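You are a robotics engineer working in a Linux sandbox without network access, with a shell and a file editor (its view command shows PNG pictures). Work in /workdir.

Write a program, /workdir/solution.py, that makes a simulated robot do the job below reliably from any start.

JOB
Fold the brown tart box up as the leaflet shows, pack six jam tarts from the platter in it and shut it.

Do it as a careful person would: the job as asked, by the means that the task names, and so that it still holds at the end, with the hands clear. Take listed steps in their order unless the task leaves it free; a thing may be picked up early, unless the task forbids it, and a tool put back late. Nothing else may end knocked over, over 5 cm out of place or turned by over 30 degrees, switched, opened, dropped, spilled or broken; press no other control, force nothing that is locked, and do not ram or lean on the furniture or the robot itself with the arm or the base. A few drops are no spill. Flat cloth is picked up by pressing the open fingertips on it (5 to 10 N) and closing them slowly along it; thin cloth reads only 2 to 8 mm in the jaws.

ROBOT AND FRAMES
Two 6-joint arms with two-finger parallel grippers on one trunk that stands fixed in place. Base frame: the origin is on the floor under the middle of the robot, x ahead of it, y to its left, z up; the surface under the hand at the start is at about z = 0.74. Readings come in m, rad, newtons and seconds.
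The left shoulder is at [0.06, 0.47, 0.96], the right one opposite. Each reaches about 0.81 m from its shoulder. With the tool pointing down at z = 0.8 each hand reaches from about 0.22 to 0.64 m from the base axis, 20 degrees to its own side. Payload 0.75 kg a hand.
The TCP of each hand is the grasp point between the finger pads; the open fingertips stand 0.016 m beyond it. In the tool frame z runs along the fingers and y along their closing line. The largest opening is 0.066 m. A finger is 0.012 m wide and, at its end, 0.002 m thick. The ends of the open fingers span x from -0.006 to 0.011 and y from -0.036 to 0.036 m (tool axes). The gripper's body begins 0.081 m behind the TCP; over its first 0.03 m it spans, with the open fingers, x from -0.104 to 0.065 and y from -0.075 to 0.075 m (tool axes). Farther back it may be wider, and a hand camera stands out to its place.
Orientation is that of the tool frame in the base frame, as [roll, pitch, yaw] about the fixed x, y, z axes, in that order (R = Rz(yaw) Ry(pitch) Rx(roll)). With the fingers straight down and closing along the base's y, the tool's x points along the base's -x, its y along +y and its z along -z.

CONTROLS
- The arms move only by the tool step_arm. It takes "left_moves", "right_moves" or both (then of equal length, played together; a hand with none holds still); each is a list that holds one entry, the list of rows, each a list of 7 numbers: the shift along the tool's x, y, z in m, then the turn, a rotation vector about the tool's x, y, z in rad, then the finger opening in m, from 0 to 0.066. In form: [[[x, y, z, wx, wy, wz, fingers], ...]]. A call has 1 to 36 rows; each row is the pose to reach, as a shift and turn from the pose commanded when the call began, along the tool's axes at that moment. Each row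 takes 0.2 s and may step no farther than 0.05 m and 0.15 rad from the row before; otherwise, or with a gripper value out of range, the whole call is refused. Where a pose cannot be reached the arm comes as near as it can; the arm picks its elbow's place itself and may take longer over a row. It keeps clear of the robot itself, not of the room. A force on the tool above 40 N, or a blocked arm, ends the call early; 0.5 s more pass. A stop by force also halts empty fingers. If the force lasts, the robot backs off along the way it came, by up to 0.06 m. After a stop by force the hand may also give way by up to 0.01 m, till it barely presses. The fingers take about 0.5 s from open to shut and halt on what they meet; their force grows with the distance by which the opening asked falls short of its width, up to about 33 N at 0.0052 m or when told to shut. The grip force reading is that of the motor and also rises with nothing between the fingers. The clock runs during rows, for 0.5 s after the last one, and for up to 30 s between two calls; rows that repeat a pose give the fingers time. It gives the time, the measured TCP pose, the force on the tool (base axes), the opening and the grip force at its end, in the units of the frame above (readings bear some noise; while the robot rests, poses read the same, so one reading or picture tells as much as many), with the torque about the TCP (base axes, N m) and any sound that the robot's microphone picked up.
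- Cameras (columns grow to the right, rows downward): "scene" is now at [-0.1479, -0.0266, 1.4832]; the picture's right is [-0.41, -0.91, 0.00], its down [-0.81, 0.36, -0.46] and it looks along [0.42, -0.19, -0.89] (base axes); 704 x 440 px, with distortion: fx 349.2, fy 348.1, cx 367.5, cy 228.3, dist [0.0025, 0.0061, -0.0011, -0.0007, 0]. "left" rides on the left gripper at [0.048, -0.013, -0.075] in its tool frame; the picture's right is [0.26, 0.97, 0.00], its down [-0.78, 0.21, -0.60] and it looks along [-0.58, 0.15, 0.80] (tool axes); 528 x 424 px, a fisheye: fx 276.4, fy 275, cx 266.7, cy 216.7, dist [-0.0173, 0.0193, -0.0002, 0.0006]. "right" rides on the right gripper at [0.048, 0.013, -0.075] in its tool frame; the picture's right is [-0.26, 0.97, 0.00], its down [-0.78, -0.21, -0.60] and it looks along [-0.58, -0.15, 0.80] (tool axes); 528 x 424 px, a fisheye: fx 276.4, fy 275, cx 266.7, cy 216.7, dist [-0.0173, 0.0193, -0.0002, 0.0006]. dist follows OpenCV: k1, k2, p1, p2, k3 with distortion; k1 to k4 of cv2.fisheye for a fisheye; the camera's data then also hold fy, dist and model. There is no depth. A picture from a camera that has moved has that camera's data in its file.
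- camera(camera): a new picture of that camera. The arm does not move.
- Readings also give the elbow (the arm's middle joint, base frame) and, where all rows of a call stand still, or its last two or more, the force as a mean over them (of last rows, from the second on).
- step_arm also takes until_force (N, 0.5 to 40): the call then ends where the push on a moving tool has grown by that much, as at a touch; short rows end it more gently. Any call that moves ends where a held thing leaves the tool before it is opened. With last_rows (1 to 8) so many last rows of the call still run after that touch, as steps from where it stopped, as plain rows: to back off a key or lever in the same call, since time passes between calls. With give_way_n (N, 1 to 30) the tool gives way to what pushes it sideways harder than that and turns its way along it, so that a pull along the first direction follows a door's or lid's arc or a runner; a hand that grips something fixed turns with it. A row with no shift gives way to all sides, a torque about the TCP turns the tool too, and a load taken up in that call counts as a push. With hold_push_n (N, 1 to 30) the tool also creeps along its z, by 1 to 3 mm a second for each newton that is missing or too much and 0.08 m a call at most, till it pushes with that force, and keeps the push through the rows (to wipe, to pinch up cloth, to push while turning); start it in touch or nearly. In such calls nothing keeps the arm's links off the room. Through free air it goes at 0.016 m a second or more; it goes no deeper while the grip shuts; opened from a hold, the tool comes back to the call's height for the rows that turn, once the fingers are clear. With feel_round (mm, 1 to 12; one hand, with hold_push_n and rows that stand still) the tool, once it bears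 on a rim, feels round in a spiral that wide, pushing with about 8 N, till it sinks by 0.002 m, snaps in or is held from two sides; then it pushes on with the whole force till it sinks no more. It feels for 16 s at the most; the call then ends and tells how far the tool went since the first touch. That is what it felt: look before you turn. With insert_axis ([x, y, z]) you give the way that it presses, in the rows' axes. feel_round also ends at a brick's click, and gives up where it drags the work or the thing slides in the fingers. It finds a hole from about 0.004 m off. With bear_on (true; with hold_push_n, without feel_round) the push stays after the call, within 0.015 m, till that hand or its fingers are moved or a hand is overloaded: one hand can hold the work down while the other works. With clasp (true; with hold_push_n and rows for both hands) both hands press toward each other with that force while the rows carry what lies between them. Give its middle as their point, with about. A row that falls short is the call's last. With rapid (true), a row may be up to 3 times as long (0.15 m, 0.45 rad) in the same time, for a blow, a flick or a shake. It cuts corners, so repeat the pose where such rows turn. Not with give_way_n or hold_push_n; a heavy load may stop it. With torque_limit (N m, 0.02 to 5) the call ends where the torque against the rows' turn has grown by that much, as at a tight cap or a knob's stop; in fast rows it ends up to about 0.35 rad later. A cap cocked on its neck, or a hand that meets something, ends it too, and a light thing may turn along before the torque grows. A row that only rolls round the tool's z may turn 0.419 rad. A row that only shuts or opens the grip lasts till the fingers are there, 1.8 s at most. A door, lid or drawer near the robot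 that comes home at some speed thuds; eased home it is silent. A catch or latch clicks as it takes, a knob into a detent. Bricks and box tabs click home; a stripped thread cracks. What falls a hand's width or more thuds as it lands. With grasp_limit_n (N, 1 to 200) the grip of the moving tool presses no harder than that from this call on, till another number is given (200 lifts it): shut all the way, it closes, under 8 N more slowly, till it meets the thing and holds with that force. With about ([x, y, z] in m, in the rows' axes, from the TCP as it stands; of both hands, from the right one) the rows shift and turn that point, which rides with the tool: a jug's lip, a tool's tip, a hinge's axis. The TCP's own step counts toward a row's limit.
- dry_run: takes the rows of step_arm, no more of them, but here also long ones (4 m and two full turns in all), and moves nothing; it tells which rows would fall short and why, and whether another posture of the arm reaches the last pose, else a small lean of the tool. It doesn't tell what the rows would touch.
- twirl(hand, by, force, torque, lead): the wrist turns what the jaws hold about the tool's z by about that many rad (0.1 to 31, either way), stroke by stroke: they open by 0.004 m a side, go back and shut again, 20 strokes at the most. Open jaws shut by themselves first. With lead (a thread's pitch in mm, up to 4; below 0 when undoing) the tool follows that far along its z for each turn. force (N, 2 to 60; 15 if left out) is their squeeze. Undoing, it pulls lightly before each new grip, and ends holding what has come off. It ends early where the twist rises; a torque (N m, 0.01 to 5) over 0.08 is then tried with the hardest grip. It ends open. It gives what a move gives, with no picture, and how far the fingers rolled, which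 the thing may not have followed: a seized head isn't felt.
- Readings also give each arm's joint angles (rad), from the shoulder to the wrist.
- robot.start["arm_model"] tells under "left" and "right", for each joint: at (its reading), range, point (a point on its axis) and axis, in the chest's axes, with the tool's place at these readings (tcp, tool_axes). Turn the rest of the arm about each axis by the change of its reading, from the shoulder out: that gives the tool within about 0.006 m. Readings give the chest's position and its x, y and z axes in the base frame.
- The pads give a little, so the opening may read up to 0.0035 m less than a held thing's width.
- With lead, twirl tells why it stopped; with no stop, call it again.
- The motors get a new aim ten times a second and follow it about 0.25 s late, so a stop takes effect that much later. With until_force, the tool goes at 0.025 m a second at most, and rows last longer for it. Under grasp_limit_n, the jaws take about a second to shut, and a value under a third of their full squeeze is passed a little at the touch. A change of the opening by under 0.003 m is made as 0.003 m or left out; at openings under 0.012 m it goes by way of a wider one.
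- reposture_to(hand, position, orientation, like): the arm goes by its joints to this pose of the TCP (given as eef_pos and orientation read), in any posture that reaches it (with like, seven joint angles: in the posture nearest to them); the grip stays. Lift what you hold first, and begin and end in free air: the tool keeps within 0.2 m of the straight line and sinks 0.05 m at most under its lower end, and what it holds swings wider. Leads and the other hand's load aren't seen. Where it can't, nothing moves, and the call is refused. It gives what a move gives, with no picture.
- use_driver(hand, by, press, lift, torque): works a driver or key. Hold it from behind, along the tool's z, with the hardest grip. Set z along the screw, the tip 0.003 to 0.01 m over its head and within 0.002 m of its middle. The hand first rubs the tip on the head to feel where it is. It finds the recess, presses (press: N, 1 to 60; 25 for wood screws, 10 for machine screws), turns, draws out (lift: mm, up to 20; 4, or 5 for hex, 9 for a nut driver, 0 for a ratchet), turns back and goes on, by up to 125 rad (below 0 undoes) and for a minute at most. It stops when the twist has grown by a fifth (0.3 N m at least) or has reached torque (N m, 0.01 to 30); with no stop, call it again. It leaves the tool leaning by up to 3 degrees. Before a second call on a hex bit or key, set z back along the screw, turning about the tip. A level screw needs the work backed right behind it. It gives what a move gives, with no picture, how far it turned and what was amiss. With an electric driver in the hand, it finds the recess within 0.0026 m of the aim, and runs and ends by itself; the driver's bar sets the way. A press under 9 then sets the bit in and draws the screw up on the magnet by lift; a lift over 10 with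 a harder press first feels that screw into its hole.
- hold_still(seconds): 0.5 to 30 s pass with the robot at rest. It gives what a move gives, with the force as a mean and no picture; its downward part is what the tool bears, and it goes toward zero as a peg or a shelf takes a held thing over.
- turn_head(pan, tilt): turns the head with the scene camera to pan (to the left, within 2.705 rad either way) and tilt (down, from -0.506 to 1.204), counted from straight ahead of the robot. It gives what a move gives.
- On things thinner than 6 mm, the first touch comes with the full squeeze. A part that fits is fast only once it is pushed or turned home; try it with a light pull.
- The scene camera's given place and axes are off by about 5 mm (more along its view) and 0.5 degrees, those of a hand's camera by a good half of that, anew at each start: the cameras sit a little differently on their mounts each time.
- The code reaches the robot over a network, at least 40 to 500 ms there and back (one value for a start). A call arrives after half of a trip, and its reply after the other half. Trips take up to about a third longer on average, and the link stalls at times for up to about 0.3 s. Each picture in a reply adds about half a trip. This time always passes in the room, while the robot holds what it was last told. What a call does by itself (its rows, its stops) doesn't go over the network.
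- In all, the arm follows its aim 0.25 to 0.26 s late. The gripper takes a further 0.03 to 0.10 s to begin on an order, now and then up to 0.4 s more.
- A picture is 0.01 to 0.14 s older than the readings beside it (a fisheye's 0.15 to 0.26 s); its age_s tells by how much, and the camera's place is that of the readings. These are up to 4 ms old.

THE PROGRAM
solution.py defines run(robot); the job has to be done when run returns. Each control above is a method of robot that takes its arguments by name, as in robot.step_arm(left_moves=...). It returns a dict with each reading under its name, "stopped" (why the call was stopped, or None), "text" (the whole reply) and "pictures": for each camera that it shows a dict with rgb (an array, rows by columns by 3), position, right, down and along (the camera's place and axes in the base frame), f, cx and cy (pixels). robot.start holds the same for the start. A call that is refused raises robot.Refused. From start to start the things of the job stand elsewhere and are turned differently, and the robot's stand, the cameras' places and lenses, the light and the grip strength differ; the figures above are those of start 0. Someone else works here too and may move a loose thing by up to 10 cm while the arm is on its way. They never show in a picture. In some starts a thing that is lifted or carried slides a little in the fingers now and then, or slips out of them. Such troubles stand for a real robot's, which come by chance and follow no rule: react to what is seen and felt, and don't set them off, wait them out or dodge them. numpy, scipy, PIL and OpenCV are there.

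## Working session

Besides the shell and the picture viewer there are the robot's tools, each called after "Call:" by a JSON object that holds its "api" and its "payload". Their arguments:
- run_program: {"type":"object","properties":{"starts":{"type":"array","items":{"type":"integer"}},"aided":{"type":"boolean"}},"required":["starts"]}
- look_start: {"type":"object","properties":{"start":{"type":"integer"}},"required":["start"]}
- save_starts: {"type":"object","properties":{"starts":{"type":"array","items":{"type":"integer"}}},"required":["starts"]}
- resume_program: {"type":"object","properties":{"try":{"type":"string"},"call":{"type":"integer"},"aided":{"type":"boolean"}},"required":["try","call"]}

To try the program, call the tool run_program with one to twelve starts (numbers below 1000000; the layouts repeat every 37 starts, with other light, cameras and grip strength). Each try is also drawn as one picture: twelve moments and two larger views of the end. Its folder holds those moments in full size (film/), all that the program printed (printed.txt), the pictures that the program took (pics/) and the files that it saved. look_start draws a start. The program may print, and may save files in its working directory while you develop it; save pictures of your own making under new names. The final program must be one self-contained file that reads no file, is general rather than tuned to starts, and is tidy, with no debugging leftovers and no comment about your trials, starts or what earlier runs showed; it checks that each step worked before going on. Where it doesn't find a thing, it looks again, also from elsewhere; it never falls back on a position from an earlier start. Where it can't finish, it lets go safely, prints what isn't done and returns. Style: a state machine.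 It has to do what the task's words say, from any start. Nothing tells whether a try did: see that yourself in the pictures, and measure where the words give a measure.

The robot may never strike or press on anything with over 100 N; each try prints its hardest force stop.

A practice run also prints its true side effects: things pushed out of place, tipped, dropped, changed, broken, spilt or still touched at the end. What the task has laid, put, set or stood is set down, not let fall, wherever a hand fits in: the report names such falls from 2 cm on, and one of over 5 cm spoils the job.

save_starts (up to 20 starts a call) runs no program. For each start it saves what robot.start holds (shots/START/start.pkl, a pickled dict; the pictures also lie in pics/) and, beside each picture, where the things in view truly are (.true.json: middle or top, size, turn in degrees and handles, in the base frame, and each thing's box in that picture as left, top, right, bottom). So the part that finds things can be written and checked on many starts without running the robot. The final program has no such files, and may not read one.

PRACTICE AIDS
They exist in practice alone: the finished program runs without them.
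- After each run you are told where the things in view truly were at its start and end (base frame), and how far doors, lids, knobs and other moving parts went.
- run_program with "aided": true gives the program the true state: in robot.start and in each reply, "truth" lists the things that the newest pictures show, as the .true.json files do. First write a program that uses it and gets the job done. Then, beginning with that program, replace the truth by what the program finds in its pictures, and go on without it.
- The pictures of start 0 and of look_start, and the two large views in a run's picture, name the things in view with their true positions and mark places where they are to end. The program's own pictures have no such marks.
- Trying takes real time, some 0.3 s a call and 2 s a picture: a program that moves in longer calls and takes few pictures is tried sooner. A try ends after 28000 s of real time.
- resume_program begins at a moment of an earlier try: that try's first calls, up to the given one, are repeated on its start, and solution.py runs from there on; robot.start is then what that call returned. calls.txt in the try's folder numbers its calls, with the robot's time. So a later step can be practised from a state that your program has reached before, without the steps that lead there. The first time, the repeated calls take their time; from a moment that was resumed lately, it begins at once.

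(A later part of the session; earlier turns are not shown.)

```bash
cd /workdir/dev; cat ops.py
```

```text
from ex import *
def pinch_outline(seam,length,inset,most):
    width=min(66,length+inset+5)
    return [seam.hold(-inset,z,lean,width) for z,lean in ((70,0),(3.5,-3),(3.5,most/2),(3.5,most))]
def pinch(sc,seam,length,angle,inset,most,squeeze,gap=1.2,late=5):
    w=Work(sc,'right',pinch_outline(seam,length,inset,most))
    span=inset+length*np.cos(angle*DEG)+1.5*np.sin(angle*DEG);wide=min(66,span+5);lean=(gap-3)/wide/DEG
    def pinned(lean,width,grip=None,push=PIN,z=3.5): return seam.hold(-inset,z,lean,width,grip=grip,push=push)
    w.approach(pinned(0,wide,push=0,z=70));w.arrive(pinned(lean,wide,push=0,z=7))
    w.do([pinned(lean,wide,push=0,z=4)]+[pinned(lean,wide)]*3+[pinned(lean,span,span-8)]*6,squeeze);note(w,'grip span %.1f'%span)
    held=w.width
    ok=w.do([pinned(a,held-max(a,0)*.08,held-11) for a in steps(lean,24,3.5)],squeeze);note(w,'24',True);held=w.width;lean=24
    if ok:
        ok=w.do([pinned(a,held-(a-24)*.15,held-12) for a in steps(24,most,4)],late,rest=1);note(w,'top',True);held=w.width;lean=most
    if ok:
        inset=-(w.fingertip(-1)-seam.origin)@seam.out
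        w.do([pinned(a,held,held-9) for a in steps(most,most-20,6)],late);lean=most-20
    w.do([pinned(lean,held+3,push=PIN/2),pinned(lean,held+6,push=0,z=6),pinned(lean,min(66,held+12),push=0,z=15),pinned(lean,min(66,held+12),push=0,z=65)],late,rest=1)
def lift_ear(sc,s):
    n='far' if s>0 else 'near'
    pinch(sc,Seam(s*114,-EAR_Y,-EY),51.4,0,8,38,5);guess(sc,n+' back ear',18,6);sc.check_box('right')
def fold_over(sc,seam,length,angle,most):
    wide=length*np.cos(angle*DEG)+14
    w=Work(sc,'right',[seam.hold(-3,70,0,wide),seam.hold(-3,5,0,wide),seam.on_flap(115,20,3),seam.on_flap(most,15,3)])
    w.approach(seam.hold(-3,70,0,wide));w.arrive(seam.hold(-3,5.5,0,wide))
    edge=length*np.cos(angle*DEG);depth=length*np.sin(angle*DEG)-4;r=length-depth-4
    w.do([seam.hold(-3+1.5*t,5.5+(r-5.5)*t*t,0,wide+(3-wide)*t,grip=max(0,wide+(-3-wide)*t)) for t in np.linspace(0,1,9)[1:]],rest=2);note(w,'clamp r %.1f'%r,True)
    r=w.fingertip()[2]-1.5-7
    w.do([seam.on_flap(a,r,3,grip=0) for a in steps(90,most-6,5)],rest=1);note(w,'most-6',True)
    w.do([seam.on_flap(a,r,3,grip=0) for a in steps(most-6,most,2)],rest=1);note(w,'most',True)
    w.do([seam.on_flap(a,r+5,3,grip=0) for a in steps(most,82,6.5)]+[seam.on_flap(82,r+5,22)]*3+[seam.on_flap(82,75,22)],rest=1)
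def raise_side(sc,s):
    n='far' if s>0 else 'near';e=sc.estimate
    for k in range(3):
        ang=e.angle(n+' side')/DEG
        if ang>29: break
        if ang<8: pinch(sc,Seam(s*SIDE_X,-106,s*EX),41.6,ang,12,38,10)
        else: pinch(sc,Seam(s*SIDE_X,-70,s*EX),43.5,ang,12,40,10)
        guess(sc,n+' side',ang+18,9);guess(sc,n+' back ear',e.angle(n+' back ear')/DEG,5);e.loosen_box(.006,.02);sc.check_box('right');save(sc)
    fold_over(sc,Seam(s*SIDE_X,-98,s*EX),43.5,e.angle(n+' side')/DEG,137)
    guess(sc,n+' side',80,5);guess(sc,n+' back ear',10,7);sc.estimate.loosen_box(.008,.03);sc.check_box('right')

def corner_hold(sx,sy,tip,lean,z=3.5,push=PIN,pin=(30,-30)):
    reach=np.array([-sx*(tip[0]-pin[0]),sy*(tip[1]-pin[1]),0.])
    return Seam(sx*(SIDE_X-pin[0]),sy*(EAR_Y+pin[1]),unit(reach)).hold(0,z,lean,min(66,np.linalg.norm(reach)),push=push)
SWEEP=[((-24,7),4),((-17,16),4),((-9,23),4),((0,27),4),((9,27),4),((17,23),5),((24,16),5),((29,8),6),((32,0),7),((34,-7),8),((35,-13),9),((35,-18),10),((34,-22),11)]
def sweep_ear(sc,sx,sy):
    n=('far' if sx>0 else 'near')+(' front ear' if sy>0 else ' back ear')
    H=[corner_hold(sx,sy,*s) for s in SWEEP]
    w=Work(sc,'right',[corner_hold(sx,sy,*SWEEP[0],z=80)]+H[::3])
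    w.approach(corner_hold(sx,sy,*SWEEP[0],z=80,push=0));w.arrive(corner_hold(sx,sy,*SWEEP[0],z=8,push=0));note(w,'in',True)
    w.do([corner_hold(sx,sy,*SWEEP[0],z=4,push=0),H[0]]+H[:7]);note(w,'mid',True)
    w.do(H[7:],rest=2);note(w,'end',True)
    last=((27,30),5)
    w.do([corner_hold(sx,sy,*s) for s in (((33,-10),9),((31,4),7),((29,18),6),last)]+[corner_hold(sx,sy,*last,push=PIN/2),corner_hold(sx,sy,*last,z=6,push=0),corner_hold(sx,sy,*last,z=80,push=0)],rest=1)
    guess(sc,n,68,8);sc.estimate.loosen_box(.005,.02);sc.check_box('right')

def pin_hold(y=-25,lean=0,z=3.5,push=PIN,x=0,width=60):
    return Hold((x,y,z),rot(lean*DEG*EX)@-EZ,EX,width,push=push)
def drag(sc,xy,yaw):
    e=sc.estimate;f=sc.frame;shift=np.r_[(np.array(xy)-e.origin[:2]),0]@f[1]/MM;turn=wrap(yaw-e.yaw)
    n=int(max(np.linalg.norm(shift)/15,abs(turn)/.06))+1
    H=[pin_hold(0).swung((0,0,0),turn*t*EZ).moved(shift*t) for t in np.linspace(0,1,n+1)]
    w=Work(sc,'right',[H[0].moved(80*EZ),H[0],H[-1]])
    w.approach(H[0].moved(80*EZ).pushing(0),look=False)
    w.do([H[0].moved(8*EZ).pushing(0),H[0].moved(1*EZ).pushing(0),H[0]]+[h.pushing(np.r_[unit(shift)[:2]*7,-21]) for h in H+H[-1:]]+[H[-1].pushing(PIN/2),H[-1].moved(5*EZ).pushing(0),H[-1].moved(110*EZ).pushing(0)],rest=2)
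    e.put_box(xy,yaw,.008,.03);sc.check_box('right')
def side_hold(sc,s,y,lean,width,r=17,**o):
    a=sc.estimate.angle(('far' if s>0 else 'near')+' side');up=np.cos(a)*s*EX+np.sin(a)*EZ
    return Hold(np.array([s*SIDE_X,y,1.5])+r*up,-(np.cos(lean*DEG)*up+np.sin(lean*DEG)*EY),cross(up,EY),width,**o)
def pitch(sc,s,end,most,push=16,lean=-15):
    y=end*76;piv=(0,FRONT_Y if end>0 else BACK_Y,1.5)
    shut=side_hold(sc,s,y,end*lean,3,grip=0);op=side_hold(sc,s,y,end*lean,24)
    def at(a): return shut.swung(piv,-end*a*DEG*EX).pushing(push*min(1,a/15))
    w=Work(sc,'right',[op.drawn_back(70),op,at(most/2),at(most)])
    w.approach(op.drawn_back(70));w.do([op]+[shut]*4,rest=1);note(w,'grip',True)
    w.do([at(a) for a in steps(0,most/2,5)],rest=1);note(w,'half','scene')
    w.do([at(a) for a in steps(most/2,most,5)],rest=1);note(w,'most','scene')
    w.do([at(a) for a in steps(most,0,6)]+[op]*3+[op.drawn_back(70)],rest=2)
    guess(sc,'front' if end>0 else 'back',25,10);sc.estimate.loosen_box(.008,.03);sc.check_box('right')

def roll_hold(u,z,out,width,grip=None,x=-40,side=15,push=0):
    """The left hand's inner pad end at u beyond the front crease."""
    along=-unit(np.array([-np.tan(side*DEG),np.tan(out*DEG),1]))
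    return Hold((x,FRONT_Y+u,z+1.5),along,rot(-out*DEG*EX)@EY,width,finger=-1,grip=grip,push=push)
def table(rows,size=12):
    rows=np.array(rows,float);out=[rows[0]]
    for a,b in zip(rows,rows[1:]):
        n=int(np.ceil(np.hypot(*(b-a)[:2])/size));out+=[a+(b-a)*k/n for k in range(1,n+1)]
    return out
RAISE=[(82,45,20,0),(64,48,20,0),(26,70,18,8),(-7,72,14,24)]
ROLL=[(-7,72,14,24),(-28,58,10,36),(-32,41,6,42),(-27,26,6,34),(-18,17,6,23)]
def pin_floor(sc):
    pin=pin_hold(-42,22,x=-5,z=4.5)
    r=Work(sc,'right',[pin.moved(80*EZ),pin])
    r.approach(pin.moved(70*EZ).pushing(0),look=False)
    r.do([pin.moved(8*EZ).pushing(0),pin.moved(EZ).pushing(0),pin,pin,pin],rest=1);note(r,'pin');return r,pin
def unpin(r,pin): r.do([pin.pushing(PIN/2),pin.moved(5*EZ).pushing(0),pin.moved(110*EZ).pushing(0)],rest=1)
def roll_front(sc):
    e=sc.estimate;rig=sc.rig
    r,pin=pin_floor(sc)
    w=Work(sc,'left',[roll_hold(95,110,20,0)]+[roll_hold(*k) for k in RAISE+ROLL])
    w.approach(roll_hold(95,110,20,0));w.arrive(roll_hold(*RAISE[0]));note(w,'start',True)
    w.do([roll_hold(*k) for k in table(RAISE)],rest=1);note(w,'raised',True)
    T=table(ROLL,8)
    w.do([roll_hold(*k) for k in T[:5]],rest=1);note(w,'over',True)
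    w.do([roll_hold(*k) for k in T[5:8]],rest=1);note(w,'level',True)
    w.do([roll_hold(*k) for k in T[8:]],rest=1);note(w,'down',True)
    w.do([roll_hold(-12,15,6,16,10)]+[roll_hold(-8.3,14,6,9.8,0)]*4,rest=1);note(w,'squeeze',True)
    w.do([roll_hold(-8.3,14,a,9.8,0) for a in (3,0)],rest=1);note(w,'lean',True)
    w.do([roll_hold(-20,14,6,30)]*3+[roll_hold(-20,110,6,30)],rest=2)
    for k in ('front','top','inner'): guess(sc,k,90,3)
    note(w,'free',True);unpin(r,pin);note(w,'scene','scene');save(sc)

def press_over(sc,seam,length,most,hand='right'):
    inset=length-3
    tip=seam.toward(most)*(.66*length)+1.5*seam.toward(most-90)+inset*seam.out-1.5*EZ
    w1=np.linalg.norm(tip);l1=np.arctan2(tip[2],tip@seam.out)/DEG;w0=min(66,inset+25);wm=inset*1.22
    def pinned(lean,width,grip=None,push=PIN,z=3.5): return seam.hold(-inset,z,lean,width,grip=grip,push=push)
    w=Work(sc,hand,[pinned(0,w0,z=75),pinned(0,w0),pinned(l1,wm),pinned(l1,w1)])
    w.approach(pinned(0,w0,push=0,z=75),look=False);w.arrive(pinned(0,w0,push=0,z=8))
    lean_in=[pinned(l1*t,w0+(wm-w0)*t) for t in np.linspace(0,1,7)]
    w.do([pinned(0,w0,push=0,z=4),lean_in[0]]+lean_in);note(w,'leant',True)
    w.do([pinned(l1,a,a-1.5) for a in steps(wm,w1,4)],rest=2);note(w,'pressed %.1f %.1f'%(l1,w1),True)
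    w.do([pinned(l1,a) for a in steps(w1,wm,8)]+lean_in[::-1]+[pinned(0,w0,push=PIN/2),pinned(0,w0,push=0,z=6),pinned(0,w0,push=0,z=90)],rest=2)

def chain_hold(t1,t2,t3,out,force,rho=33,lead=0,x=-53,width=None,grip=None):
    d=lambda a: np.array([np.cos(a*DEG),np.sin(a*DEG)])
    tot=t1+t2+t3;P=43*d(t1)+6.8*d(t1+t2)+rho*d(tot)+(1.5+lead)*d(tot-90)
    P[0]+=3*np.clip((180-tot)/50,0,1)
    if width is None: width=np.clip(6-P[0],0,66)
    n=d(tot+90)*force
    return roll_hold(P[0],P[1],out,width,grip,x=x,push=np.array([0,n[0],n[1]]))
def blend(rows,size=9):
    rows=np.array(rows,float);out=[rows[0]]
    for a,b in zip(rows,rows[1:]):
        n=int(np.ceil(abs((b-a)[:3].sum())/size));out+=[a+(b-a)*k/n for k in range(1,n+1)]
    return out
def roll2(sc):
    e=sc.estimate;rig=sc.rig
    r,pin=pin_floor(sc)
    t=[e.angle(k)/DEG for k in ('front','top','inner')]
    K=[(*t,16,0),(72,42,5,14,2),(85,52,8,12,4),(88,70,12,9,7),(90,75,30,6,10),(90,80,55,6,10),(90,85,75,6,8)]
    first=chain_hold(*K[0],lead=10)
    w=Work(sc,'left',[first.moved(50*EZ)]+[chain_hold(*k) for k in K])
    w.approach(first.moved(50*EZ));w.arrive(first);note(w,'start',True)
    w.do([chain_hold(*k) for k in blend(K[:3])],rest=1);note(w,'145',True)
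    for i in (2,3,4,5):
        w.do([chain_hold(*k) for k in blend(K[i:i+2])],rest=1);note(w,'%d'%sum(K[i+1][:3]),True)
    w.do([roll_hold(-12,13,6,16,10,x=-53)]+[roll_hold(-8.3,12,6,9.8,0,x=-53)]*4,rest=1);note(w,'squeeze',True)
    w.do([roll_hold(-8.3,12,a,9.8,0,x=-53) for a in (3,0)],rest=1);note(w,'lean',True)
    w.do([roll_hold(-20,14,6,30,x=-53)]*3+[roll_hold(-20,110,6,30,x=-53)],rest=2)
    for k in ('front','top','inner'): guess(sc,k,90,3)
    note(w,'free',True);unpin(r,pin);note(w,'scene','scene');save(sc)

def curl(sc,x=-15,out=20,most=143,low=3,hand='right'):
    f=sc.estimate.angle('front')/DEG;seam=Seam(x,FRONT_Y,EY);length=41.3
    c=seam.point(0,1.5)+49.8*seam.toward(f)
    tip=c+4*seam.toward(f)+3.5*seam.toward(f+90);rel=f+out
    wide=(length-4)*np.cos(rel*DEG)+5*np.sin(rel*DEG)+9
    def grip(angle,crease,r,width,**o): return Hold(crease+r*seam.toward(angle),-seam.toward(angle),seam.toward(angle-90),width,**o)
    first=Hold(tip,-seam.toward(90-out),seam.toward(-out),wide,finger=-1)
    r=length-(length-4)*np.sin(rel*DEG)-2
    down=seam.point(49.8,low-1.5)
    w=Work(sc,hand,[first.drawn_back(50),first,grip(90,c,r,3),grip(most,down,r,3)])
    w.approach(first.drawn_back(50));w.arrive(first);note(w,'start r %.1f'%r,True)
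    end=c+r*seam.toward(90-out)
    w.do([Hold(tip+(end-1.5*seam.toward(-out)-tip)*t*t,-seam.toward(90-out),seam.toward(-out),wide+(3-wide)*t,finger=-1,grip=max(0,wide+(-3-wide)*t)) for t in np.linspace(0,1,8)[1:]],rest=2);note(w,'clamp',True)
    w.do([grip(90-out+(10+out)*t,c+(down-c)*t,r,3,grip=0,push=12*t) for t in np.linspace(0,1,7)[1:]],rest=1);note(w,'100',True)
    w.do([grip(a,down,r,3,grip=0,push=12) for a in steps(100,most,5)],rest=1);note(w,'most',True)
    up=seam.point(46,14)
    w.do([grip(most+(105-most)*t,down+(up-down)*t*t,r,3,grip=0) for t in np.linspace(0,1,7)[1:]]+[grip(105,up,r,22)]*3+[grip(105,up,80,22)],rest=1)
    guess(sc,'front',15,5);guess(sc,'top',15,12);guess(sc,'inner',70,12);sc.estimate.loosen_box(.008,.03);sc.check_box(hand)

def d2(a): return np.array([np.cos(a*DEG),np.sin(a*DEG)])
def straddle(P,out,width,finger,force=(0,0),x=-53,grip=None):
    side=np.interp(out,(5,30),(28,5))
    closing=rot(-out*DEG*EX)@EY
    along=-(np.cos(side*DEG)*(rot(-out*DEG*EX)@EZ)-np.sin(side*DEG)*EX)
    return Hold((x,FRONT_Y+P[0],P[1]+1.5),along,closing,width,finger=finger,grip=grip,push=np.array([0,*force],float))
def lift_hold(f,out=30,width=66,gap=0,force=3):
    P=np.interp(f,(14,60,88),(46,42,40))*d2(f-np.interp(f,(14,60),(7,2.2)))+[gap,0]
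    return straddle(P,out,width,1,force*d2(f+90))
def tuck_hold(t1,t2,t3,out,force,rho=33,lead=0,grip=None):
    tot=t1+t2+t3;P=43*d2(t1)+6.8*d2(t1+t2)+rho*d2(tot)+(1.5+lead)*d2(tot-90)
    P[0]+=2*np.clip((180-tot)/20,0,1)
    n=d2(t1-90);w=(2-P@n)/(d2(-out)@n)
    return straddle(P,out,w,-1,force*d2(tot+90),grip=grip)
def roll3(sc):
    e=sc.estimate;rig=sc.rig
    f,t2,t3=[e.angle(k)/DEG for k in ('front','top','inner')]
    K=[(86,t2+2,t3+2,32,0),(86,20,76,22,5),(87,45,80,14,7),(88,70,82,8,7),(90,85,88,5,5)]
    first=lift_hold(f,gap=14,force=0)
    L=[lift_hold(a) for a in steps(f,86,7)]
    plan=[first.moved(70*EZ),first]+L[::3]+[tuck_hold(*k) for k in K]
    r,pin=pin_floor(sc)
    why('left',plan,sc.frame,sc.obstacles+[TABLE],sc.other_arm('left'))
    w=Work(sc,'left',plan)
    w.approach(first.moved(70*EZ));w.arrive(first);note(w,'start',True)
    w.do([lift_hold(f)]+L,rest=1);note(w,'raised',True)
    w.do([lift_hold(86,36,66),lift_hold(86,38,52),lift_hold(86,38,41),tuck_hold(*K[0])],rest=1);note(w,'land',True)
    for i in range(4):
        w.do([tuck_hold(*k) for k in blend(K[i:i+2],7)[1:]],rest=1);note(w,'%d'%sum(K[i+1][:3]),True)
    w.do([straddle((-8.3,11),3,9.8,-1,grip=0)]*4,rest=1);note(w,'squeeze',True)
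    w.do([straddle((-20,14),6,30,-1)]*3+[straddle((-20,110),6,30,-1)],rest=2)
    note(w,'free',True);unpin(r,pin);note(w,'scene','scene');save(sc)

def notch_hold(t1,t2,t3,rho,out,force,width,lead=0):
    tot=t1+t2+t3;P=43*d2(t1)+6.8*d2(t1+t2)+rho*d2(tot)+(1.5+lead)*d2(tot-90)
    P[0]+=2*np.clip((180-tot)/20,0,1)
    return straddle(P,out,width,-1,force*d2(min(tot+90,max(tot+60,270))))
def roll4(sc):
    e=sc.estimate;rig=sc.rig
    f,t2,t3=[e.angle(k)/DEG for k in ('front','top','inner')]
    K=[(f,t2,t3,15,25,0,17),(60,1,78,15,25,3,17),(76,2,88,16,25,4,18),(87,3,95,18,22,5,21),(88,8,105,26,16,8,30),(88,25,108,30,12,9,29),(89,55,100,32,7,9,23),(90,85,88,33,5,7,14)]
    first=notch_hold(*K[0],lead=12)
    plan=[first.moved(50*EZ),first]+[notch_hold(*k) for k in K]
    r,pin=pin_floor(sc)
    w=Work(sc,'left',plan)
    w.approach(first.moved(50*EZ));w.arrive(first);note(w,'start',True)
    w.do([notch_hold(*k) for k in blend(K[:3],8)],10,rest=1);note(w,'166',True)
    for i in range(2,7):
        w.do([notch_hold(*k) for k in blend(K[i:i+2],6)[1:]],10,rest=1);note(w,'%d'%sum(K[i+1][:3]),True)
    w.do([straddle((-8.3,11),3,9.8,-1,grip=0)]*4,rest=1);note(w,'squeeze',True)
    w.do([straddle((-20,14),6,30,-1)]*3,rest=2);note(w,'open',True)
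    w.do([straddle((-20,110),6,30,-1)],rest=2)
    note(w,'free',True);unpin(r,pin);note(w,'scene','scene');save(sc)

def flatten(sc,seam,length,angle,most,hand='right',lean=42,depth=12):
    r=length-depth
    def tip(a,width,push=0,lean=lean):
        return Hold(seam.point(0,1.5)+r*seam.toward(a)+1.5*seam.toward(a-90),-seam.toward(90+lean),seam.toward(lean),width,finger=1,push=push)
    down=np.array([0,0,-1.])
    w=Work(sc,hand,[seam.on_flap(angle,r+50,22),seam.on_flap(angle,r,22),seam.on_flap(90+lean,r,3),tip(most,11)])
    w.approach(seam.on_flap(angle,r+50,22));w.arrive(seam.on_flap(angle,r,22))
    w.do([seam.on_flap(angle,r,3,grip=0)]*4,rest=1);note(w,'grip',True)
    w.do([seam.on_flap(a,r,3,grip=0,push=down*np.interp(a,(90,120),(2,8))) for a in steps(angle,90+lean,6)],rest=1);note(w,'leant',True)
    w.do([tip(a,np.interp(a,(90+lean,140,most),(6,8,11)),down*7) for a in steps(90+lean,most,4)],rest=2);note(w,'pressed',True)
    w.do([tip(a,12) for a in steps(most,90+lean,9)]+[seam.on_flap(a,r+2,np.interp(a,(90,90+lean),(24,12))) for a in steps(90+lean,90,7)]+[seam.on_flap(90,r+55,24)],rest=1)

def stick_hold(t1,t2,t3,out,force,rho=30,lead=0,gap=0.5):
    tot=t1+t2+t3;P=43*d2(t1)+6.8*d2(t1+t2)+rho*d2(tot)+(1.5+lead)*d2(tot-90)
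    P[0]+=2*np.clip((180-tot)/20,0,1)
    n=d2(t1-90);w=min(36,(1.5+gap-P@n)/(d2(-out)@n)) if t1>55 else 30
    return straddle(P,out,w,-1,force*d2(min(tot+90,max(tot+60,270))))
def roll5(sc):
    e=sc.estimate;rig=sc.rig
    f,t2,t3=[e.angle(k)/DEG for k in ('front','top','inner')]
    K=[(f,t2,t3,36,0),(60,1,84,36,2),(74,1,90,32,3),(83,1,94,24,4),(84,3,112,18,7),(86,22,112,13,9),(88,50,104,8,9),(90,85,88,5,7)]
    first=stick_hold(*K[0],lead=12)
    plan=[first.moved(50*EZ),first]+[stick_hold(*k) for k in K]
    r,pin=pin_floor(sc)
    w=Work(sc,'left',plan)
    w.approach(first.moved(50*EZ));w.arrive(first);note(w,'start',True)
    w.do([stick_hold(*k) for k in blend(K[:3],8)],10,rest=1);note(w,'165',True)
    for i in range(2,7):
        w.do([stick_hold(*k) for k in blend(K[i:i+2],6)[1:]],10,rest=1);note(w,'%d'%sum(K[i+1][:3]),True)
    w.do([straddle((-8.3,13),3,9.8,-1,grip=0)]*4,rest=1);note(w,'squeeze',True)
    w.do([straddle((-20,14),6,30,-1)]*3,rest=2);note(w,'open',True)
    w.do([straddle((-20,110),6,30,-1)],rest=2)
    note(w,'free',True);unpin(r,pin);note(w,'scene','scene');save(sc)

def wall_hold(x,y,z,lean,width,**o):
    return Hold((x,y,z),rot(lean*DEG*EX)@-EZ,EX,width,**o)
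def hold_side(sc,y=-35,lean=18,s=-1):
    op=wall_hold(s*(SIDE_X+6),y,14,lean,32);up=wall_hold(s*SIDE_X,y,14,lean,3,grip=0)
    r=Work(sc,'right',[op.drawn_back(70),op,up])
    r.approach(op.drawn_back(70),look=False);r.do([op,wall_hold(s*(SIDE_X+3),y,14,lean,14),up,up,up,up,up.pushing(27),up.pushing(27)],rest=1);note(r,'held',True)
    guess(sc,'near side' if s<0 else 'far side',90,2)
    return r,up,op
def let_side_go(r,up,op):
    r.do([up]+[op]*3+[op.drawn_back(70)],rest=1)
def raise_hold(f,out,width,r=43.5,force=3,gap=0,x=-53):
    return straddle(r*d2(f)+(1.5+gap)*d2(f-90),out,width,1,force*d2(f+90),x=x)
def roll6(sc):
    e=sc.estimate;rig=sc.rig
    f,t2,t3=[e.angle(k)/DEG for k in ('front','top','inner')]
    K=[(90,1,72,32,1),(90,1,90,22,4),(90,3,112,16,7),(90,22,112,12,9),(90,50,104,8,9),(90,85,88,5,7)]
    R=[raise_hold(a,np.interp(a,(50,92),(42,37)),33) for a in steps(f,93,7)]
    first=raise_hold(f,42,33,force=0).moved((0,24,10))
    plan=[first.moved(50*EZ),first]+R[::3]+[stick_hold(*k) for k in K]
    held=hold_side(sc)
    why('left',plan,sc.frame,sc.obstacles+[TABLE],sc.other_arm('left'))
    w=Work(sc,'left',plan)
    w.approach(first.moved(50*EZ));w.arrive(first);note(w,'start',True)
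    w.do([raise_hold(f,42,33,force=0).moved((0,12,4))]+R[:3],10,rest=1);note(w,'66',True)
    w.do(R[3:],10,rest=1);note(w,'raised',True)
    for i in range(5):
        w.do([stick_hold(*k) for k in blend(K[i:i+2],6)[i>0:]],10,rest=1);note(w,'%d'%sum(K[i+1][:3]),True)
    w.do([straddle((-8.3,13),3,9.8,-1,grip=0)]*4,rest=1);note(w,'squeeze',True)
    w.do([straddle((-20,14),6,30,-1)]*3,rest=2);note(w,'open',True)
    w.do([straddle((-20,110),6,30,-1)],rest=2)
    note(w,'free',True);let_side_go(*held);note(w,'scene','scene');save(sc)

def roof_hold(t2,t3,out,force,slack,rho=30,x=-53):
    tot=90+t2+t3;P=np.array([0,43.])+6.8*d2(90+t2)+rho*d2(tot)+1.5*d2(tot-90)
    w=(1.5+slack-P[0])/np.cos(out*DEG)
    return straddle(P,out,w,-1,(0,-force),x=x)
def roll7(sc):
    e=sc.estimate;rig=sc.rig
    f,t2,t3=[e.angle(k)/DEG for k in ('front','top','inner')]
    K=[(1,68,38,2,2),(2,90,34,5,3),(10,115,24,8,4),(25,125,14,9,4),(60,112,5,9,2),(85,95,2,9,0)]
    R=[raise_hold(a,np.interp(a,(50,90),(42,38)),40,r=np.interp(a,(50,90),(43.5,39))) for a in steps(f,88,7)]
    first=raise_hold(f,42,40,force=0).moved((0,24,10))
    plan=[first.moved(50*EZ),first]+R[::3]+[roof_hold(*k) for k in K]
    held=hold_side(sc)
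    w=Work(sc,'left',plan)
    w.approach(first.moved(50*EZ));w.arrive(first);note(w,'start',True)
    w.do([raise_hold(f,42,40,force=0).moved((0,12,4))]+R,10,rest=1);note(w,'raised',True);save(sc)
    for i in range(5):
        k0,k1=np.array(K[i],float),np.array(K[i+1],float)
        w.do([roof_hold(*(k0+(k1-k0)*t)) for t in np.linspace(0,1,5)[1:]],rest=1);note(w,'%d'%(90+sum(K[i+1][:2])),True)
    w.do([straddle((-8.3,13),2,9.8,-1,(0,-9),grip=0)]*4,rest=1);note(w,'squeeze',True)
    w.do([straddle((-8.3,10),2,9.8,-1,(0,-20),grip=0)]*2,rest=1);note(w,'press',True)
    w.do([straddle((-18,14),2,30,-1)]*3,rest=2);note(w,'open',True)
    w.do([straddle((-18,110),6,30,-1)],rest=2)
    note(w,'free',True);let_side_go(*held);note(w,'scene','scene');save(sc)

def compass_hold(u,z,out,width,force,squeeze=0,x=-53):
    return straddle((u,z),out,width,1,(-force[0],-force[1]),x=x,grip=None if not squeeze else 0)
def mix(a,b,n): return [np.array(a,float)+(np.array(b,float)-np.array(a,float))*t for t in np.linspace(0,1,n+1)[1:]]
def C(k,squeeze=0): return compass_hold(*k[:4],k[4:6],squeeze)
def top_hold(z,push=0,x=75,u=-5,lean=14,side=15,twist=60):
    along=-unit(np.array([np.tan(side*DEG),-np.tan(lean*DEG),1]))
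    return Hold((x,FRONT_Y+u,z),along,rot_z(twist*DEG)@EY,17,push=push)
```

```bash
cd /workdir/dev; cat p3_vision.py
```

```text
# ---------------------------------------------------------------- pictures

class Picture:
    """One picture with its lens, and the maps that edges are looked for in."""

    def __init__(self, camera, data, joints=None, tool=None):
        self.camera, self.joints = camera, joints
        self.rgb = np.asarray(data["rgb"])
        self.focal = np.array([data["f"], data["fy"]])
        self.centre = np.array([data["cx"], data["cy"]])
        self.dist = np.asarray(data["dist"], float)
        self.fisheye = data["model"] == "fisheye"
        self.eye = np.asarray(data["position"], float)
        u, _, vt = np.linalg.svd(np.column_stack([data["right"], data["down"], data["along"]]))
        self.axes = u @ vt
        if tool is None:
            self.mount = (self.eye, self.axes)
        else:
            self.mount = (tool[1].T @ (self.eye - tool[0]), tool[1].T @ self.axes)
        smooth = cv2.GaussianBlur(self.rgb.astype(np.float32), (0, 0), 0.7) + 6
        self.light = np.log(smooth[..., :2].mean(2))
        self.warmth = np.log(smooth[..., 0] / smooth[..., 1])
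        dark = (smooth.max(2) < 0.42 * np.percentile(smooth.max(2), 85)).astype(np.uint8)
        dark = cv2.morphologyEx(dark, cv2.MORPH_OPEN, np.ones((5, 5), np.uint8))
        self.clear = 1.0 - cv2.dilate(dark, np.ones((5, 5), np.uint8))

    def project(self, points):
        c = (np.asarray(points, float) - self.eye) @ self.axes
        d = self.dist
        if self.fisheye:
            r = np.hypot(c[..., 0], c[..., 1]) + 1e-12
            angle = np.minimum(np.arctan2(r, c[..., 2]), 1.6)
            a2 = angle ** 2
            xy = c[..., :2] * (angle * (1 + a2 * (d[0] + a2 * (d[1] + a2 * (d[2] + a2 * d[3])))) / r)[..., None]
        else:
            x, y = np.moveaxis(c[..., :2] / np.maximum(c[..., 2:], 1e-3), -1, 0)
            r2 = x * x + y * y
            k = 1 + r2 * (d[0] + r2 * (d[1] + r2 * d[4]))
            xy = np.stack([x * k + 2 * d[2] * x * y + d[3] * (r2 + 2 * x * x),
                           y * k + d[2] * (r2 + 2 * y * y) + 2 * d[3] * x * y], -1)
        return xy * self.focal + self.centre

    def rays(self, pixels):
        matrix = np.array([[self.focal[0], 0, self.centre[0]], [0, self.focal[1], self.centre[1]], [0, 0, 1]])
        undistort = cv2.fisheye.undistortPoints if self.fisheye else cv2.undistortPoints
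        flat = undistort(np.asarray(pixels, float).reshape(-1, 1, 2), matrix, self.dist).reshape(-1, 2)
        return unit(np.c_[flat, np.ones(len(flat))] @ self.axes.T)

    def plan_view(self, layer, xs, ys, z):
        """A map of the picture as seen from straight above; rows follow xs, columns ys."""
        grid = np.stack([*np.meshgrid(xs, ys, indexing="ij"), np.full((len(xs), len(ys)), z)], -1)
        pixels = self.project(grid).astype(np.float32)
        return cv2.remap(layer, pixels[..., 0], pixels[..., 1], cv2.INTER_LINEAR)


def read_map(layer, pixels):
    return map_coordinates(layer, [pixels[..., 1], pixels[..., 0]], order=1, cval=0.0)


def find_flat_blank(picture):
    """Place and turn of the flat blank, by matching its outline; and how well it matches."""
    step = 4 * MM
    xs, ys = np.arange(-0.1, 1.1, step), np.arange(-1.1, 0.8, step)
    seen = picture.plan_view(picture.clear.astype(np.float32), xs, ys, TABLE_Z) > 0.99
    warmth = picture.plan_view(picture.warmth, xs, ys, TABLE_Z)
    light = picture.plan_view(picture.light, xs, ys, TABLE_Z)
    bench = seen & ((xs > 0.25) & (xs < 0.65))[:, None] & (abs(ys + 0.15) < 0.55)
    table_warmth = np.percentile(warmth[bench], 25)
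    table = seen & (warmth < table_warmth + 0.12)
    card = seen & (abs(warmth - table_warmth - 0.32) < 0.17) & (light > np.median(light[table & bench]) - 0.25)
    evidence = (card.astype(np.float32) - table)
    best, size = (-np.inf, None, None), 104
    for yaw in np.arange(-180, 180, 3) * DEG:
        shape = np.zeros((2 * size + 1, 2 * size + 1), np.uint8)
        for panel in PANELS.values():
            corners = (panel.outline @ rot_z(yaw)[:2, :2].T / step + size)[:, ::-1]
            cv2.fillPoly(shape, [np.round(corners * 8).astype(np.int32)], 1, shift=3)
        pattern = 2.0 * shape - cv2.dilate(shape, np.ones((11, 11), np.uint8))
        score = cv2.filter2D(evidence, -1, (pattern / abs(pattern).sum()).astype(np.float32),
                             borderType=cv2.BORDER_CONSTANT)
        i, j = np.unravel_index(score.argmax(), score.shape)
        if score[i, j] > best[0]:
            best = (float(score[i, j]), np.array([xs[i], ys[j]]), yaw)
    return best


# ---------------------------------------------------------------- the estimate

SCENE = slice(0, 6)
OFFSETS = {"left": slice(6, 12), "right": slice(20, 26)}
FLEX = {"left": slice(12, 14), "right": slice(26, 28)}
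MOUNT = {"left": slice(14, 20), "right": slice(28, 34)}
BOX = slice(34, 40)
ANGLE = {name: 40 + i for i, name in enumerate(FOLDS)}
STATES = 40 + len(FOLDS)
# The outline of a finger's end as the hand's camera sees it: tool x and z, in the plane of its pad.
FINGER_BESIDE_CAMERA = np.array([(19.2, -11.5), (9.3, 16.2), (-1.0, 16.3), (-2.4, 2.8)]) * MM
FINGER_ACROSS = np.array([(14.6, -1.3), (9.3, 16.2), (-1.0, 16.3), (-3.7, 4.1)]) * MM


class Estimate:
    """A Kalman filter over the cameras' and joints' errors, the box's pose and its folds."""

    def __init__(self):
        self.x = np.zeros(STATES)
        spread = np.full(STATES, 1e-4)
        spread[SCENE] = [6 * MM] * 3 + [0.6 * DEG] * 3
        for hand in HANDS:
            spread[OFFSETS[hand]] = np.array([1.5, 1, 1, 4, 2, 2]) * DEG
            spread[FLEX[hand]] = 0.05 * DEG
            self.x[FLEX[hand]] = np.array([0.01, -0.12]) * DEG
            spread[MOUNT[hand]] = [2.5 * MM] * 3 + [0.3 * DEG] * 3
        self.cov = np.diag(spread ** 2)
        self.x[BOX][2] = TABLE_Z + HALF_CARD

    # -- the arms and cameras

    def joint_error(self, hand, q):
        error = self.x[OFFSETS[hand]].copy()
        error[1:3] += self.x[FLEX[hand]] * gravity_torque(hand, q)[1:3]
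        return error

    def true_joints(self, hand, reading):
        return reading + self.joint_error(hand, reading)

    def reading_for(self, hand, q):
        return q - self.joint_error(hand, q - self.x[OFFSETS[hand]])

    def place_camera(self, picture, jitter=np.zeros(6)):
        """Sets the picture's true pose; returns how its shift and turn follow the states."""
        follow = np.zeros((6, STATES))
        eye, axes = picture.mount
        if picture.camera == "scene":
            eye, axes = eye + self.x[SCENE][:3], rot(self.x[SCENE][3:]) @ axes
            follow[:, SCENE] = np.eye(6)
        else:
            hand = picture.camera
            tcp, tool, points, joint_axes = chain(hand, self.true_joints(hand, picture.joints))
            mount = self.x[MOUNT[hand]]
            eye, axes = tcp + tool @ (eye + mount[:3]), tool @ rot(mount[3:]) @ axes
            jacobian = np.r_[cross(joint_axes, eye - points).T, joint_axes.T]
            follow[:, OFFSETS[hand]] = jacobian
            follow[:, FLEX[hand]] = (jacobian * gravity_torque(hand, picture.joints))[:, 1:3]
            follow[:, MOUNT[hand]] = np.kron(np.eye(2), tool)
        picture.eye, picture.axes = eye + jitter[:3], rot(jitter[3:]) @ axes
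        return follow

    def fit_fingers(self, picture, width):
        """Learns how a hand's camera sits from where it sees the fingertips."""
        hand, mount = picture.camera, MOUNT[picture.camera]
        found = 0
        for side, outline in ((-SIDE[hand], FINGER_BESIDE_CAMERA), (SIDE[hand], FINGER_ACROSS)):
            corners = np.insert(outline, 1, side * width / 2, axis=1)

            def seen(error):
                picture.eye, picture.axes = picture.mount[0] + error[:3], rot(error[3:]) @ picture.mount[1]
                return picture.project(corners)

            pixels = seen(self.x[mount])
            along = np.linspace(0.1, 0.9, 9)[:, None]
            points = np.concatenate([a + (b - a) * along for a, b in zip(pixels, pixels[1:])])
            normals = np.repeat(unit(np.diff(pixels, axis=0))[:, ::-1] * [1, -1], len(along), axis=0)
            normals *= np.sign(((points - (pixels[0] + pixels[3]) / 2) * normals).sum(1))[:, None]
            shift, score = np.zeros(2), 0
            for reach, step, layer, most in ((28, 1, picture.light, 0.7), (1.5, 0.15, np.exp(picture.light), 255)):
                grid = shift + np.array(list(itertools.product(np.arange(-reach, reach + step / 2, step), repeat=2)))
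                spots = points + grid[:, None]
                scores = np.clip(read_map(layer, spots + step ** 0.2 * 1.4 * normals)
                                 - read_map(layer, spots - step ** 0.2 * 1.4 * normals), 0, most).mean(1)
                shift, score = grid[scores.argmax()], score or scores.max()
            if score < 0.55:
                continue
            jacobian = np.zeros((2, STATES))
            jacobian[:, mount] = np.column_stack([(seen(self.x[mount] + 1e-5 * e) - pixels)[1:3].mean(0) / 1e-5
                                                  for e in np.eye(6)])
            gain = self.cov @ jacobian.T @ np.linalg.inv(jacobian @ self.cov @ jacobian.T + 0.7 ** 2 * np.eye(2))
            self.x += gain @ shift
            self.cov -= gain @ jacobian @ self.cov
            found += 1
        self.place_camera(picture)
        return found

    # -- the box

    @property
    def origin(self):
        return self.x[BOX][:3].copy()

    @property
    def yaw(self):
        return self.x[BOX][5]

    @property
    def axes(self):
        return rot([*self.x[BOX][3:5], 0]) @ rot_z(self.yaw)

    def angle(self, fold):
        return self.x[ANGLE[fold]]

    def poses(self, **angles):
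        return panel_poses(self.origin, self.axes, {name: self.angle(name) for name in FOLDS})

    def forget(self, index, value, spread):
        self.x[index] = value
        self.cov[index, :] = self.cov[:, index] = 0
        self.cov[index, index] = spread ** 2

    def put_box(self, xy, yaw, spread, turn_spread):
        for k, value, s in ((0, xy[0], spread), (1, xy[1], spread), (5, yaw, turn_spread)):
            self.forget(BOX.start + k, value, s)

    def loosen_box(self, shift, turn):
        for k, s in ((0, shift), (1, shift), (5, turn)):
            self.cov[BOX.start + k, BOX.start + k] += s * s

    # -- fitting the model to a picture

    def visible_edges(self, picture):
        """The model's cut-edge points that the picture should show."""
        poses = self.poses()
        turn = np.array([poses[name][0] for name in NAMES])[EDGE_PANEL]
        shift = np.array([poses[name][1] for name in NAMES])[EDGE_PANEL]
        points = np.einsum("nij,nj->ni", turn, EDGE_POINT) + shift
        outward = np.einsum("nij,nj->ni", turn, EDGE_NORMAL)
        face = turn[:, :, 2] * np.sign(((picture.eye - points) * turn[:, :, 2]).sum(1))[:, None]
        points = points + face * HALF_CARD
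        distance = np.linalg.norm(points - picture.eye, axis=1)
        pixels = picture.project(points)
        normal = unit(picture.project(points + cross(outward, face) * MM) - pixels)[:, ::-1] * [1, -1]
        scale = ((picture.project(points + outward * MM) - pixels) * normal).sum(1)
        normal *= np.sign(scale)[:, None]
        rim = ((picture.project(points - 2 * face * HALF_CARD) - pixels) * normal).sum(1)
        seen = (read_map(picture.clear, pixels) > 0.99) & (abs(scale) > 0.15 * picture.focal[0] * MM / distance)
        seen &= first_hit(poses, picture.eye, unit(points - picture.eye))[0] > distance - 2 * MM
        index = np.flatnonzero(seen)
        beyond = picture.rays(pixels[index] + normal[index] * (np.maximum(rim[index], 0) + 3)[:, None]) \
            if len(index) else np.zeros((0, 3))
        behind = first_hit(poses, picture.eye, beyond)[1]
        return dict(index=index, points=points[index], pixels=pixels[index], normal=normal[index],
                    rim=rim[index], behind=behind, distance=distance[index])

    def edge_jacobian(self, picture, edges, follow):
        """How far each edge point moves along its normal, in pixels, per state and per jitter."""
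        points, poses = edges["points"], self.poses()
        base = picture.project(points)
        slope = np.stack([((picture.project(points + 1e-5 * e) - base) * edges["normal"]).sum(1) / 1e-5
                          for e in np.eye(3)], 1)
        by_camera = -np.c_[slope, cross(points - picture.eye, slope)]
        jacobian = by_camera @ follow
        jacobian[:, BOX] = np.c_[slope, cross(points - self.origin, slope)]
        for i, name in enumerate(NAMES):
            rows = EDGE_PANEL[edges["index"]] == i
            while name != "floor":
                (r, t), panel = poses[name], PANELS[name]
                jacobian[rows, ANGLE[name]] = cross(points[rows] - t - r @ panel.pivot, slope[rows]) @ r @ panel.axis
                name = panel.parent
        return np.c_[jacobian, by_camera]

    @staticmethod
    def edge_strength(picture, edges, offsets):
        """How much the picture looks like each edge point, at offsets along its normal."""
        normal = edges["normal"][:, None]
        pixels = edges["pixels"][:, None] + normal * offsets[..., None]

        def drop(layer, before, after):
            return read_map(layer, pixels - before * normal) - read_map(layer, pixels + after * normal)

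        rim = np.clip(edges["rim"], 0, 12)[:, None, None]
        cooler = drop(picture.warmth, 1.2, 1.2 + rim)
        darker = drop(picture.light, 1.0, 1.0)
        over_table = np.where(edges["rim"][:, None] > 1.2, np.minimum(cooler, 0.8 * darker), cooler) / 0.2
        over_card = np.where(edges["rim"][:, None] > 0.8, darker, abs(darker)) / 0.3
        strength = np.where(edges["behind"][:, None] < 0, over_table, over_card)
        clear = np.minimum(read_map(picture.clear, pixels - 2 * normal), read_map(picture.clear, pixels + 2 * normal))
        return np.maximum(strength, 0) * (clear > 0.99)

    def fit(self, picture, least=0.5, rounds=8):
        """Updates the estimate from a picture that shows at least that share of the model's edges."""
        jitter_spread = np.array([0.5 * MM] * 3 + [0.15 * DEG] * 3) * (0.3 if picture.camera == "scene" else 1)
        prior_x = np.r_[self.x, np.zeros(6)]
        prior = np.zeros((STATES + 6, STATES + 6))
        prior[:STATES, :STATES], prior[STATES:, STATES:] = self.cov, np.diag(jitter_spread ** 2)
        prior_information = np.linalg.inv(prior)
        x, cov, share = prior_x.copy(), prior, 0.0
        for k in range(rounds):
            follow = self.place_camera(picture, x[STATES:])
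            edges = self.visible_edges(picture)
            if len(edges["index"]) < 12:
                break
            jacobian = self.edge_jacobian(picture, edges, follow)
            expected = np.sqrt(((jacobian @ prior) * jacobian).sum(1))
            window = np.clip(np.minimum(2.5 * expected, 60) * 0.55 ** k, 2.5, None)
            offsets = np.linspace(-1, 1, int(np.clip(4 * window.max(), 21, 161)))[None] * window[:, None]
            strength = self.edge_strength(picture, edges, offsets)
            best = (np.minimum(strength, 0.8) + 0.2 * strength - 0.3 * (offsets / window[:, None]) ** 2).argmax(1)
            rows = np.arange(len(best))
            found = (strength[rows, best] > 0.3) & (best > 0) & (best < offsets.shape[1] - 1)
            miss = offsets[rows, best]
            numbers = EDGE_NUMBER[edges["index"]]
            noise = np.hypot(0.3, 0.3 * MM * picture.focal[0] / edges["distance"])
            weight = found / noise ** 2 / np.maximum(1, np.bincount(numbers, found)[numbers] / 4)
            step = np.zeros(len(x))
            for _ in range(4):
                robust = weight / (1 + ((miss - jacobian @ step) / (0.35 * window)) ** 2) ** 2
                information = prior_information + jacobian.T @ (jacobian * robust[:, None])
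                step = np.linalg.solve(information, jacobian.T @ (robust * miss) + prior_information @ (prior_x - x))
            x, cov = x + step, np.linalg.inv(information)
            self.x = x[:STATES].copy()
            picture.matched = found & (abs(miss - jacobian @ step) < 1.5)
            picture.edges, share = edges, picture.matched.mean()
        if share < least:
            x, cov = prior_x, prior
        self.x = x[:STATES].copy()
        self.cov = (cov[:STATES, :STATES] + cov[:STATES, :STATES].T) / 2
        self.place_camera(picture, x[STATES:])
        return share
```

```bash
cd /workdir; ls runs/081_start3 runs/081_start3/film runs/081_start3/pics | head -60; cat shots/3/pics/000_scene.true.json | head -c 3500; ls pics | head
```

```text
runs/081_start3:
calls.txt
film
film.png
o309_loc.png
pics
printed.txt
solution.py
state_327.pkl

runs/081_start3/film:
00_431s.png
01_431s.png
02_454s.png
03_454s.png
04_454s.png
05_454s.png
06_481s.png
07_481s.png
08_481s.png
09_481s.png
10_505s.png
11_505s.png

runs/081_start3/pics:
360_left.json
360_left.png
362_left.json
362_left.png
365_right.json
365_right.png
367_right.json
367_right.png
369_right.json
369_right.png
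371_right.json
371_right.png
373_right.json
373_right.png
375_right.json
375_right.png
377_right.json
377_right.png
380_right.json
380_right.png
382_right.json
382_right.png
384_right.json
384_right.png
{"time_s": 0.0, "things": [{"name": "brown tart box", "centre": [0.439, -0.214, 0.742], "size": [0.193, 0.203, 0.003], "yaw": 173.0, "tilt": 0, "foot_top_z": [0.74, 0.743], "box": [365, 199, 433, 248]}, {"name": "jam tart", "centre": [0.573, 0.11, 0.761], "size": [0.05, 0.05, 0.021], "yaw": 18.0, "tilt": 0, "foot_top_z": [0.75, 0.771], "box": [287, 194, 303, 207]}, {"name": "brown tart box inside", "top": [0.438, -0.215, 0.743], "size": [0.166, 0.166], "yaw": 173.0}, {"name": "jam tart", "centre": [0.577, 0.196, 0.761], "size": [0.05, 0.05, 0.021], "yaw": 42.0, "tilt": 0, "foot_top_z": [0.75, 0.771], "box": [262, 195, 277, 209]}, {"name": "jam tart", "centre": [0.566, 0.018, 0.761], "size": [0.05, 0.05, 0.021], "yaw": 32.0, "tilt": 0, "foot_top_z": [0.75, 0.771], "box": [315, 192, 330, 205]}, {"name": "jam tart", "centre": [0.491, 0.204, 0.761], "size": [0.05, 0.05, 0.021], "yaw": 78.0, "tilt": 0, "foot_top_z": [0.75, 0.771], "box": [258, 215, 274, 230]}, {"name": "jam tart", "centre": [0.486, 0.11, 0.761], "size": [0.05, 0.05, 0.021], "yaw": 1.0, "tilt": 0, "foot_top_z": [0.75, 0.771], "box": [287, 213, 304, 227]}, {"name": "jam tart", "centre": [0.483, 0.027, 0.761], "size": [0.05, 0.05, 0.021], "yaw": 43.0, "tilt": 0, "foot_top_z": [0.75, 0.771], "box": [314, 210, 330, 224]}, {"name": "brown tart box front wall", "centre": [0.454, -0.091, 0.742], "moves": "turns", "axis": [0.99, -0.13, 0.0], "pivot": [0.452, -0.113, 0.742], "now": -0.1, "shut_open": [90.0, 0.0], "box": [353, 201, 367, 249]}, {"name": "brown tart box right front ear", "centre": [0.338, -0.074, 0.742], "handles":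 [[0.344, -0.054, 0.742]], "moves": "turns", "axis": [0.99, -0.13, 0.0], "pivot": [0.333, -0.101, 0.742], "now": 0.0, "shut_open": [90.0, 0.0], "box": [350, 248, 369, 260]}, {"name": "brown tart box wall top", "centre": [0.458, -0.067, 0.742], "moves": "turns", "axis": [0.99, -0.13, 0.0], "pivot": [0.457, -0.07, 0.742], "now": -0.0, "shut_open": [90.0, 0.0], "box": [351, 202, 353, 248]}, {"name": "brown tart box right side", "centre": [0.321, -0.198, 0.742], "moves": "turns", "axis": [0.13, 0.99, 0.0], "pivot": [0.343, -0.201, 0.742], "now": 0.0, "shut_open": [90.0, 0.0], "box": [368, 246, 434, 260]}, {"name": "brown tart box inner wall", "centre": [0.461, -0.042, 0.742], "handles": [[0.462, -0.029, 0.742]], "moves": "turns", "axis": [0.99, -0.13, 0.0], "pivot": [0.458, -0.063, 0.742], "now": -0.0, "shut_open": [90.0, 0.0], "box": [337, 202, 352, 248]}, {"name": "brown tart box left front ear", "centre": [0.572, -0.104, 0.742], "handles": [[0.566, -0.083, 0.742]], "moves": "turns", "axis": [0.99, -0.13, 0.0], "pivot": [0.569, -0.131, 0.742], "now": 0.0, "shut_open": [90.0, 0.0], "box": [350, 193, 366, 202]}, {"name": "brown tart box left side", "centre": [0.556, -0.229, 0.742], "moves": "turns", "axis": [-0.13, -0.99, 0.0], "pivot": [0.534, -0.226, 0.742], "now": 0.0, "shut_open": [90.0, 0.0], "box": [365, 190, 422, 201]}, {"name": "platter", "centre": [0.529, 0.111, 0.745], "size": [0.17, 0.27, 0.01], "yaw": -3.0, "tilt": 0, "foot_top_z": [0.74, 0.75], "box": [253, 191, 339, 238]}]}
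```

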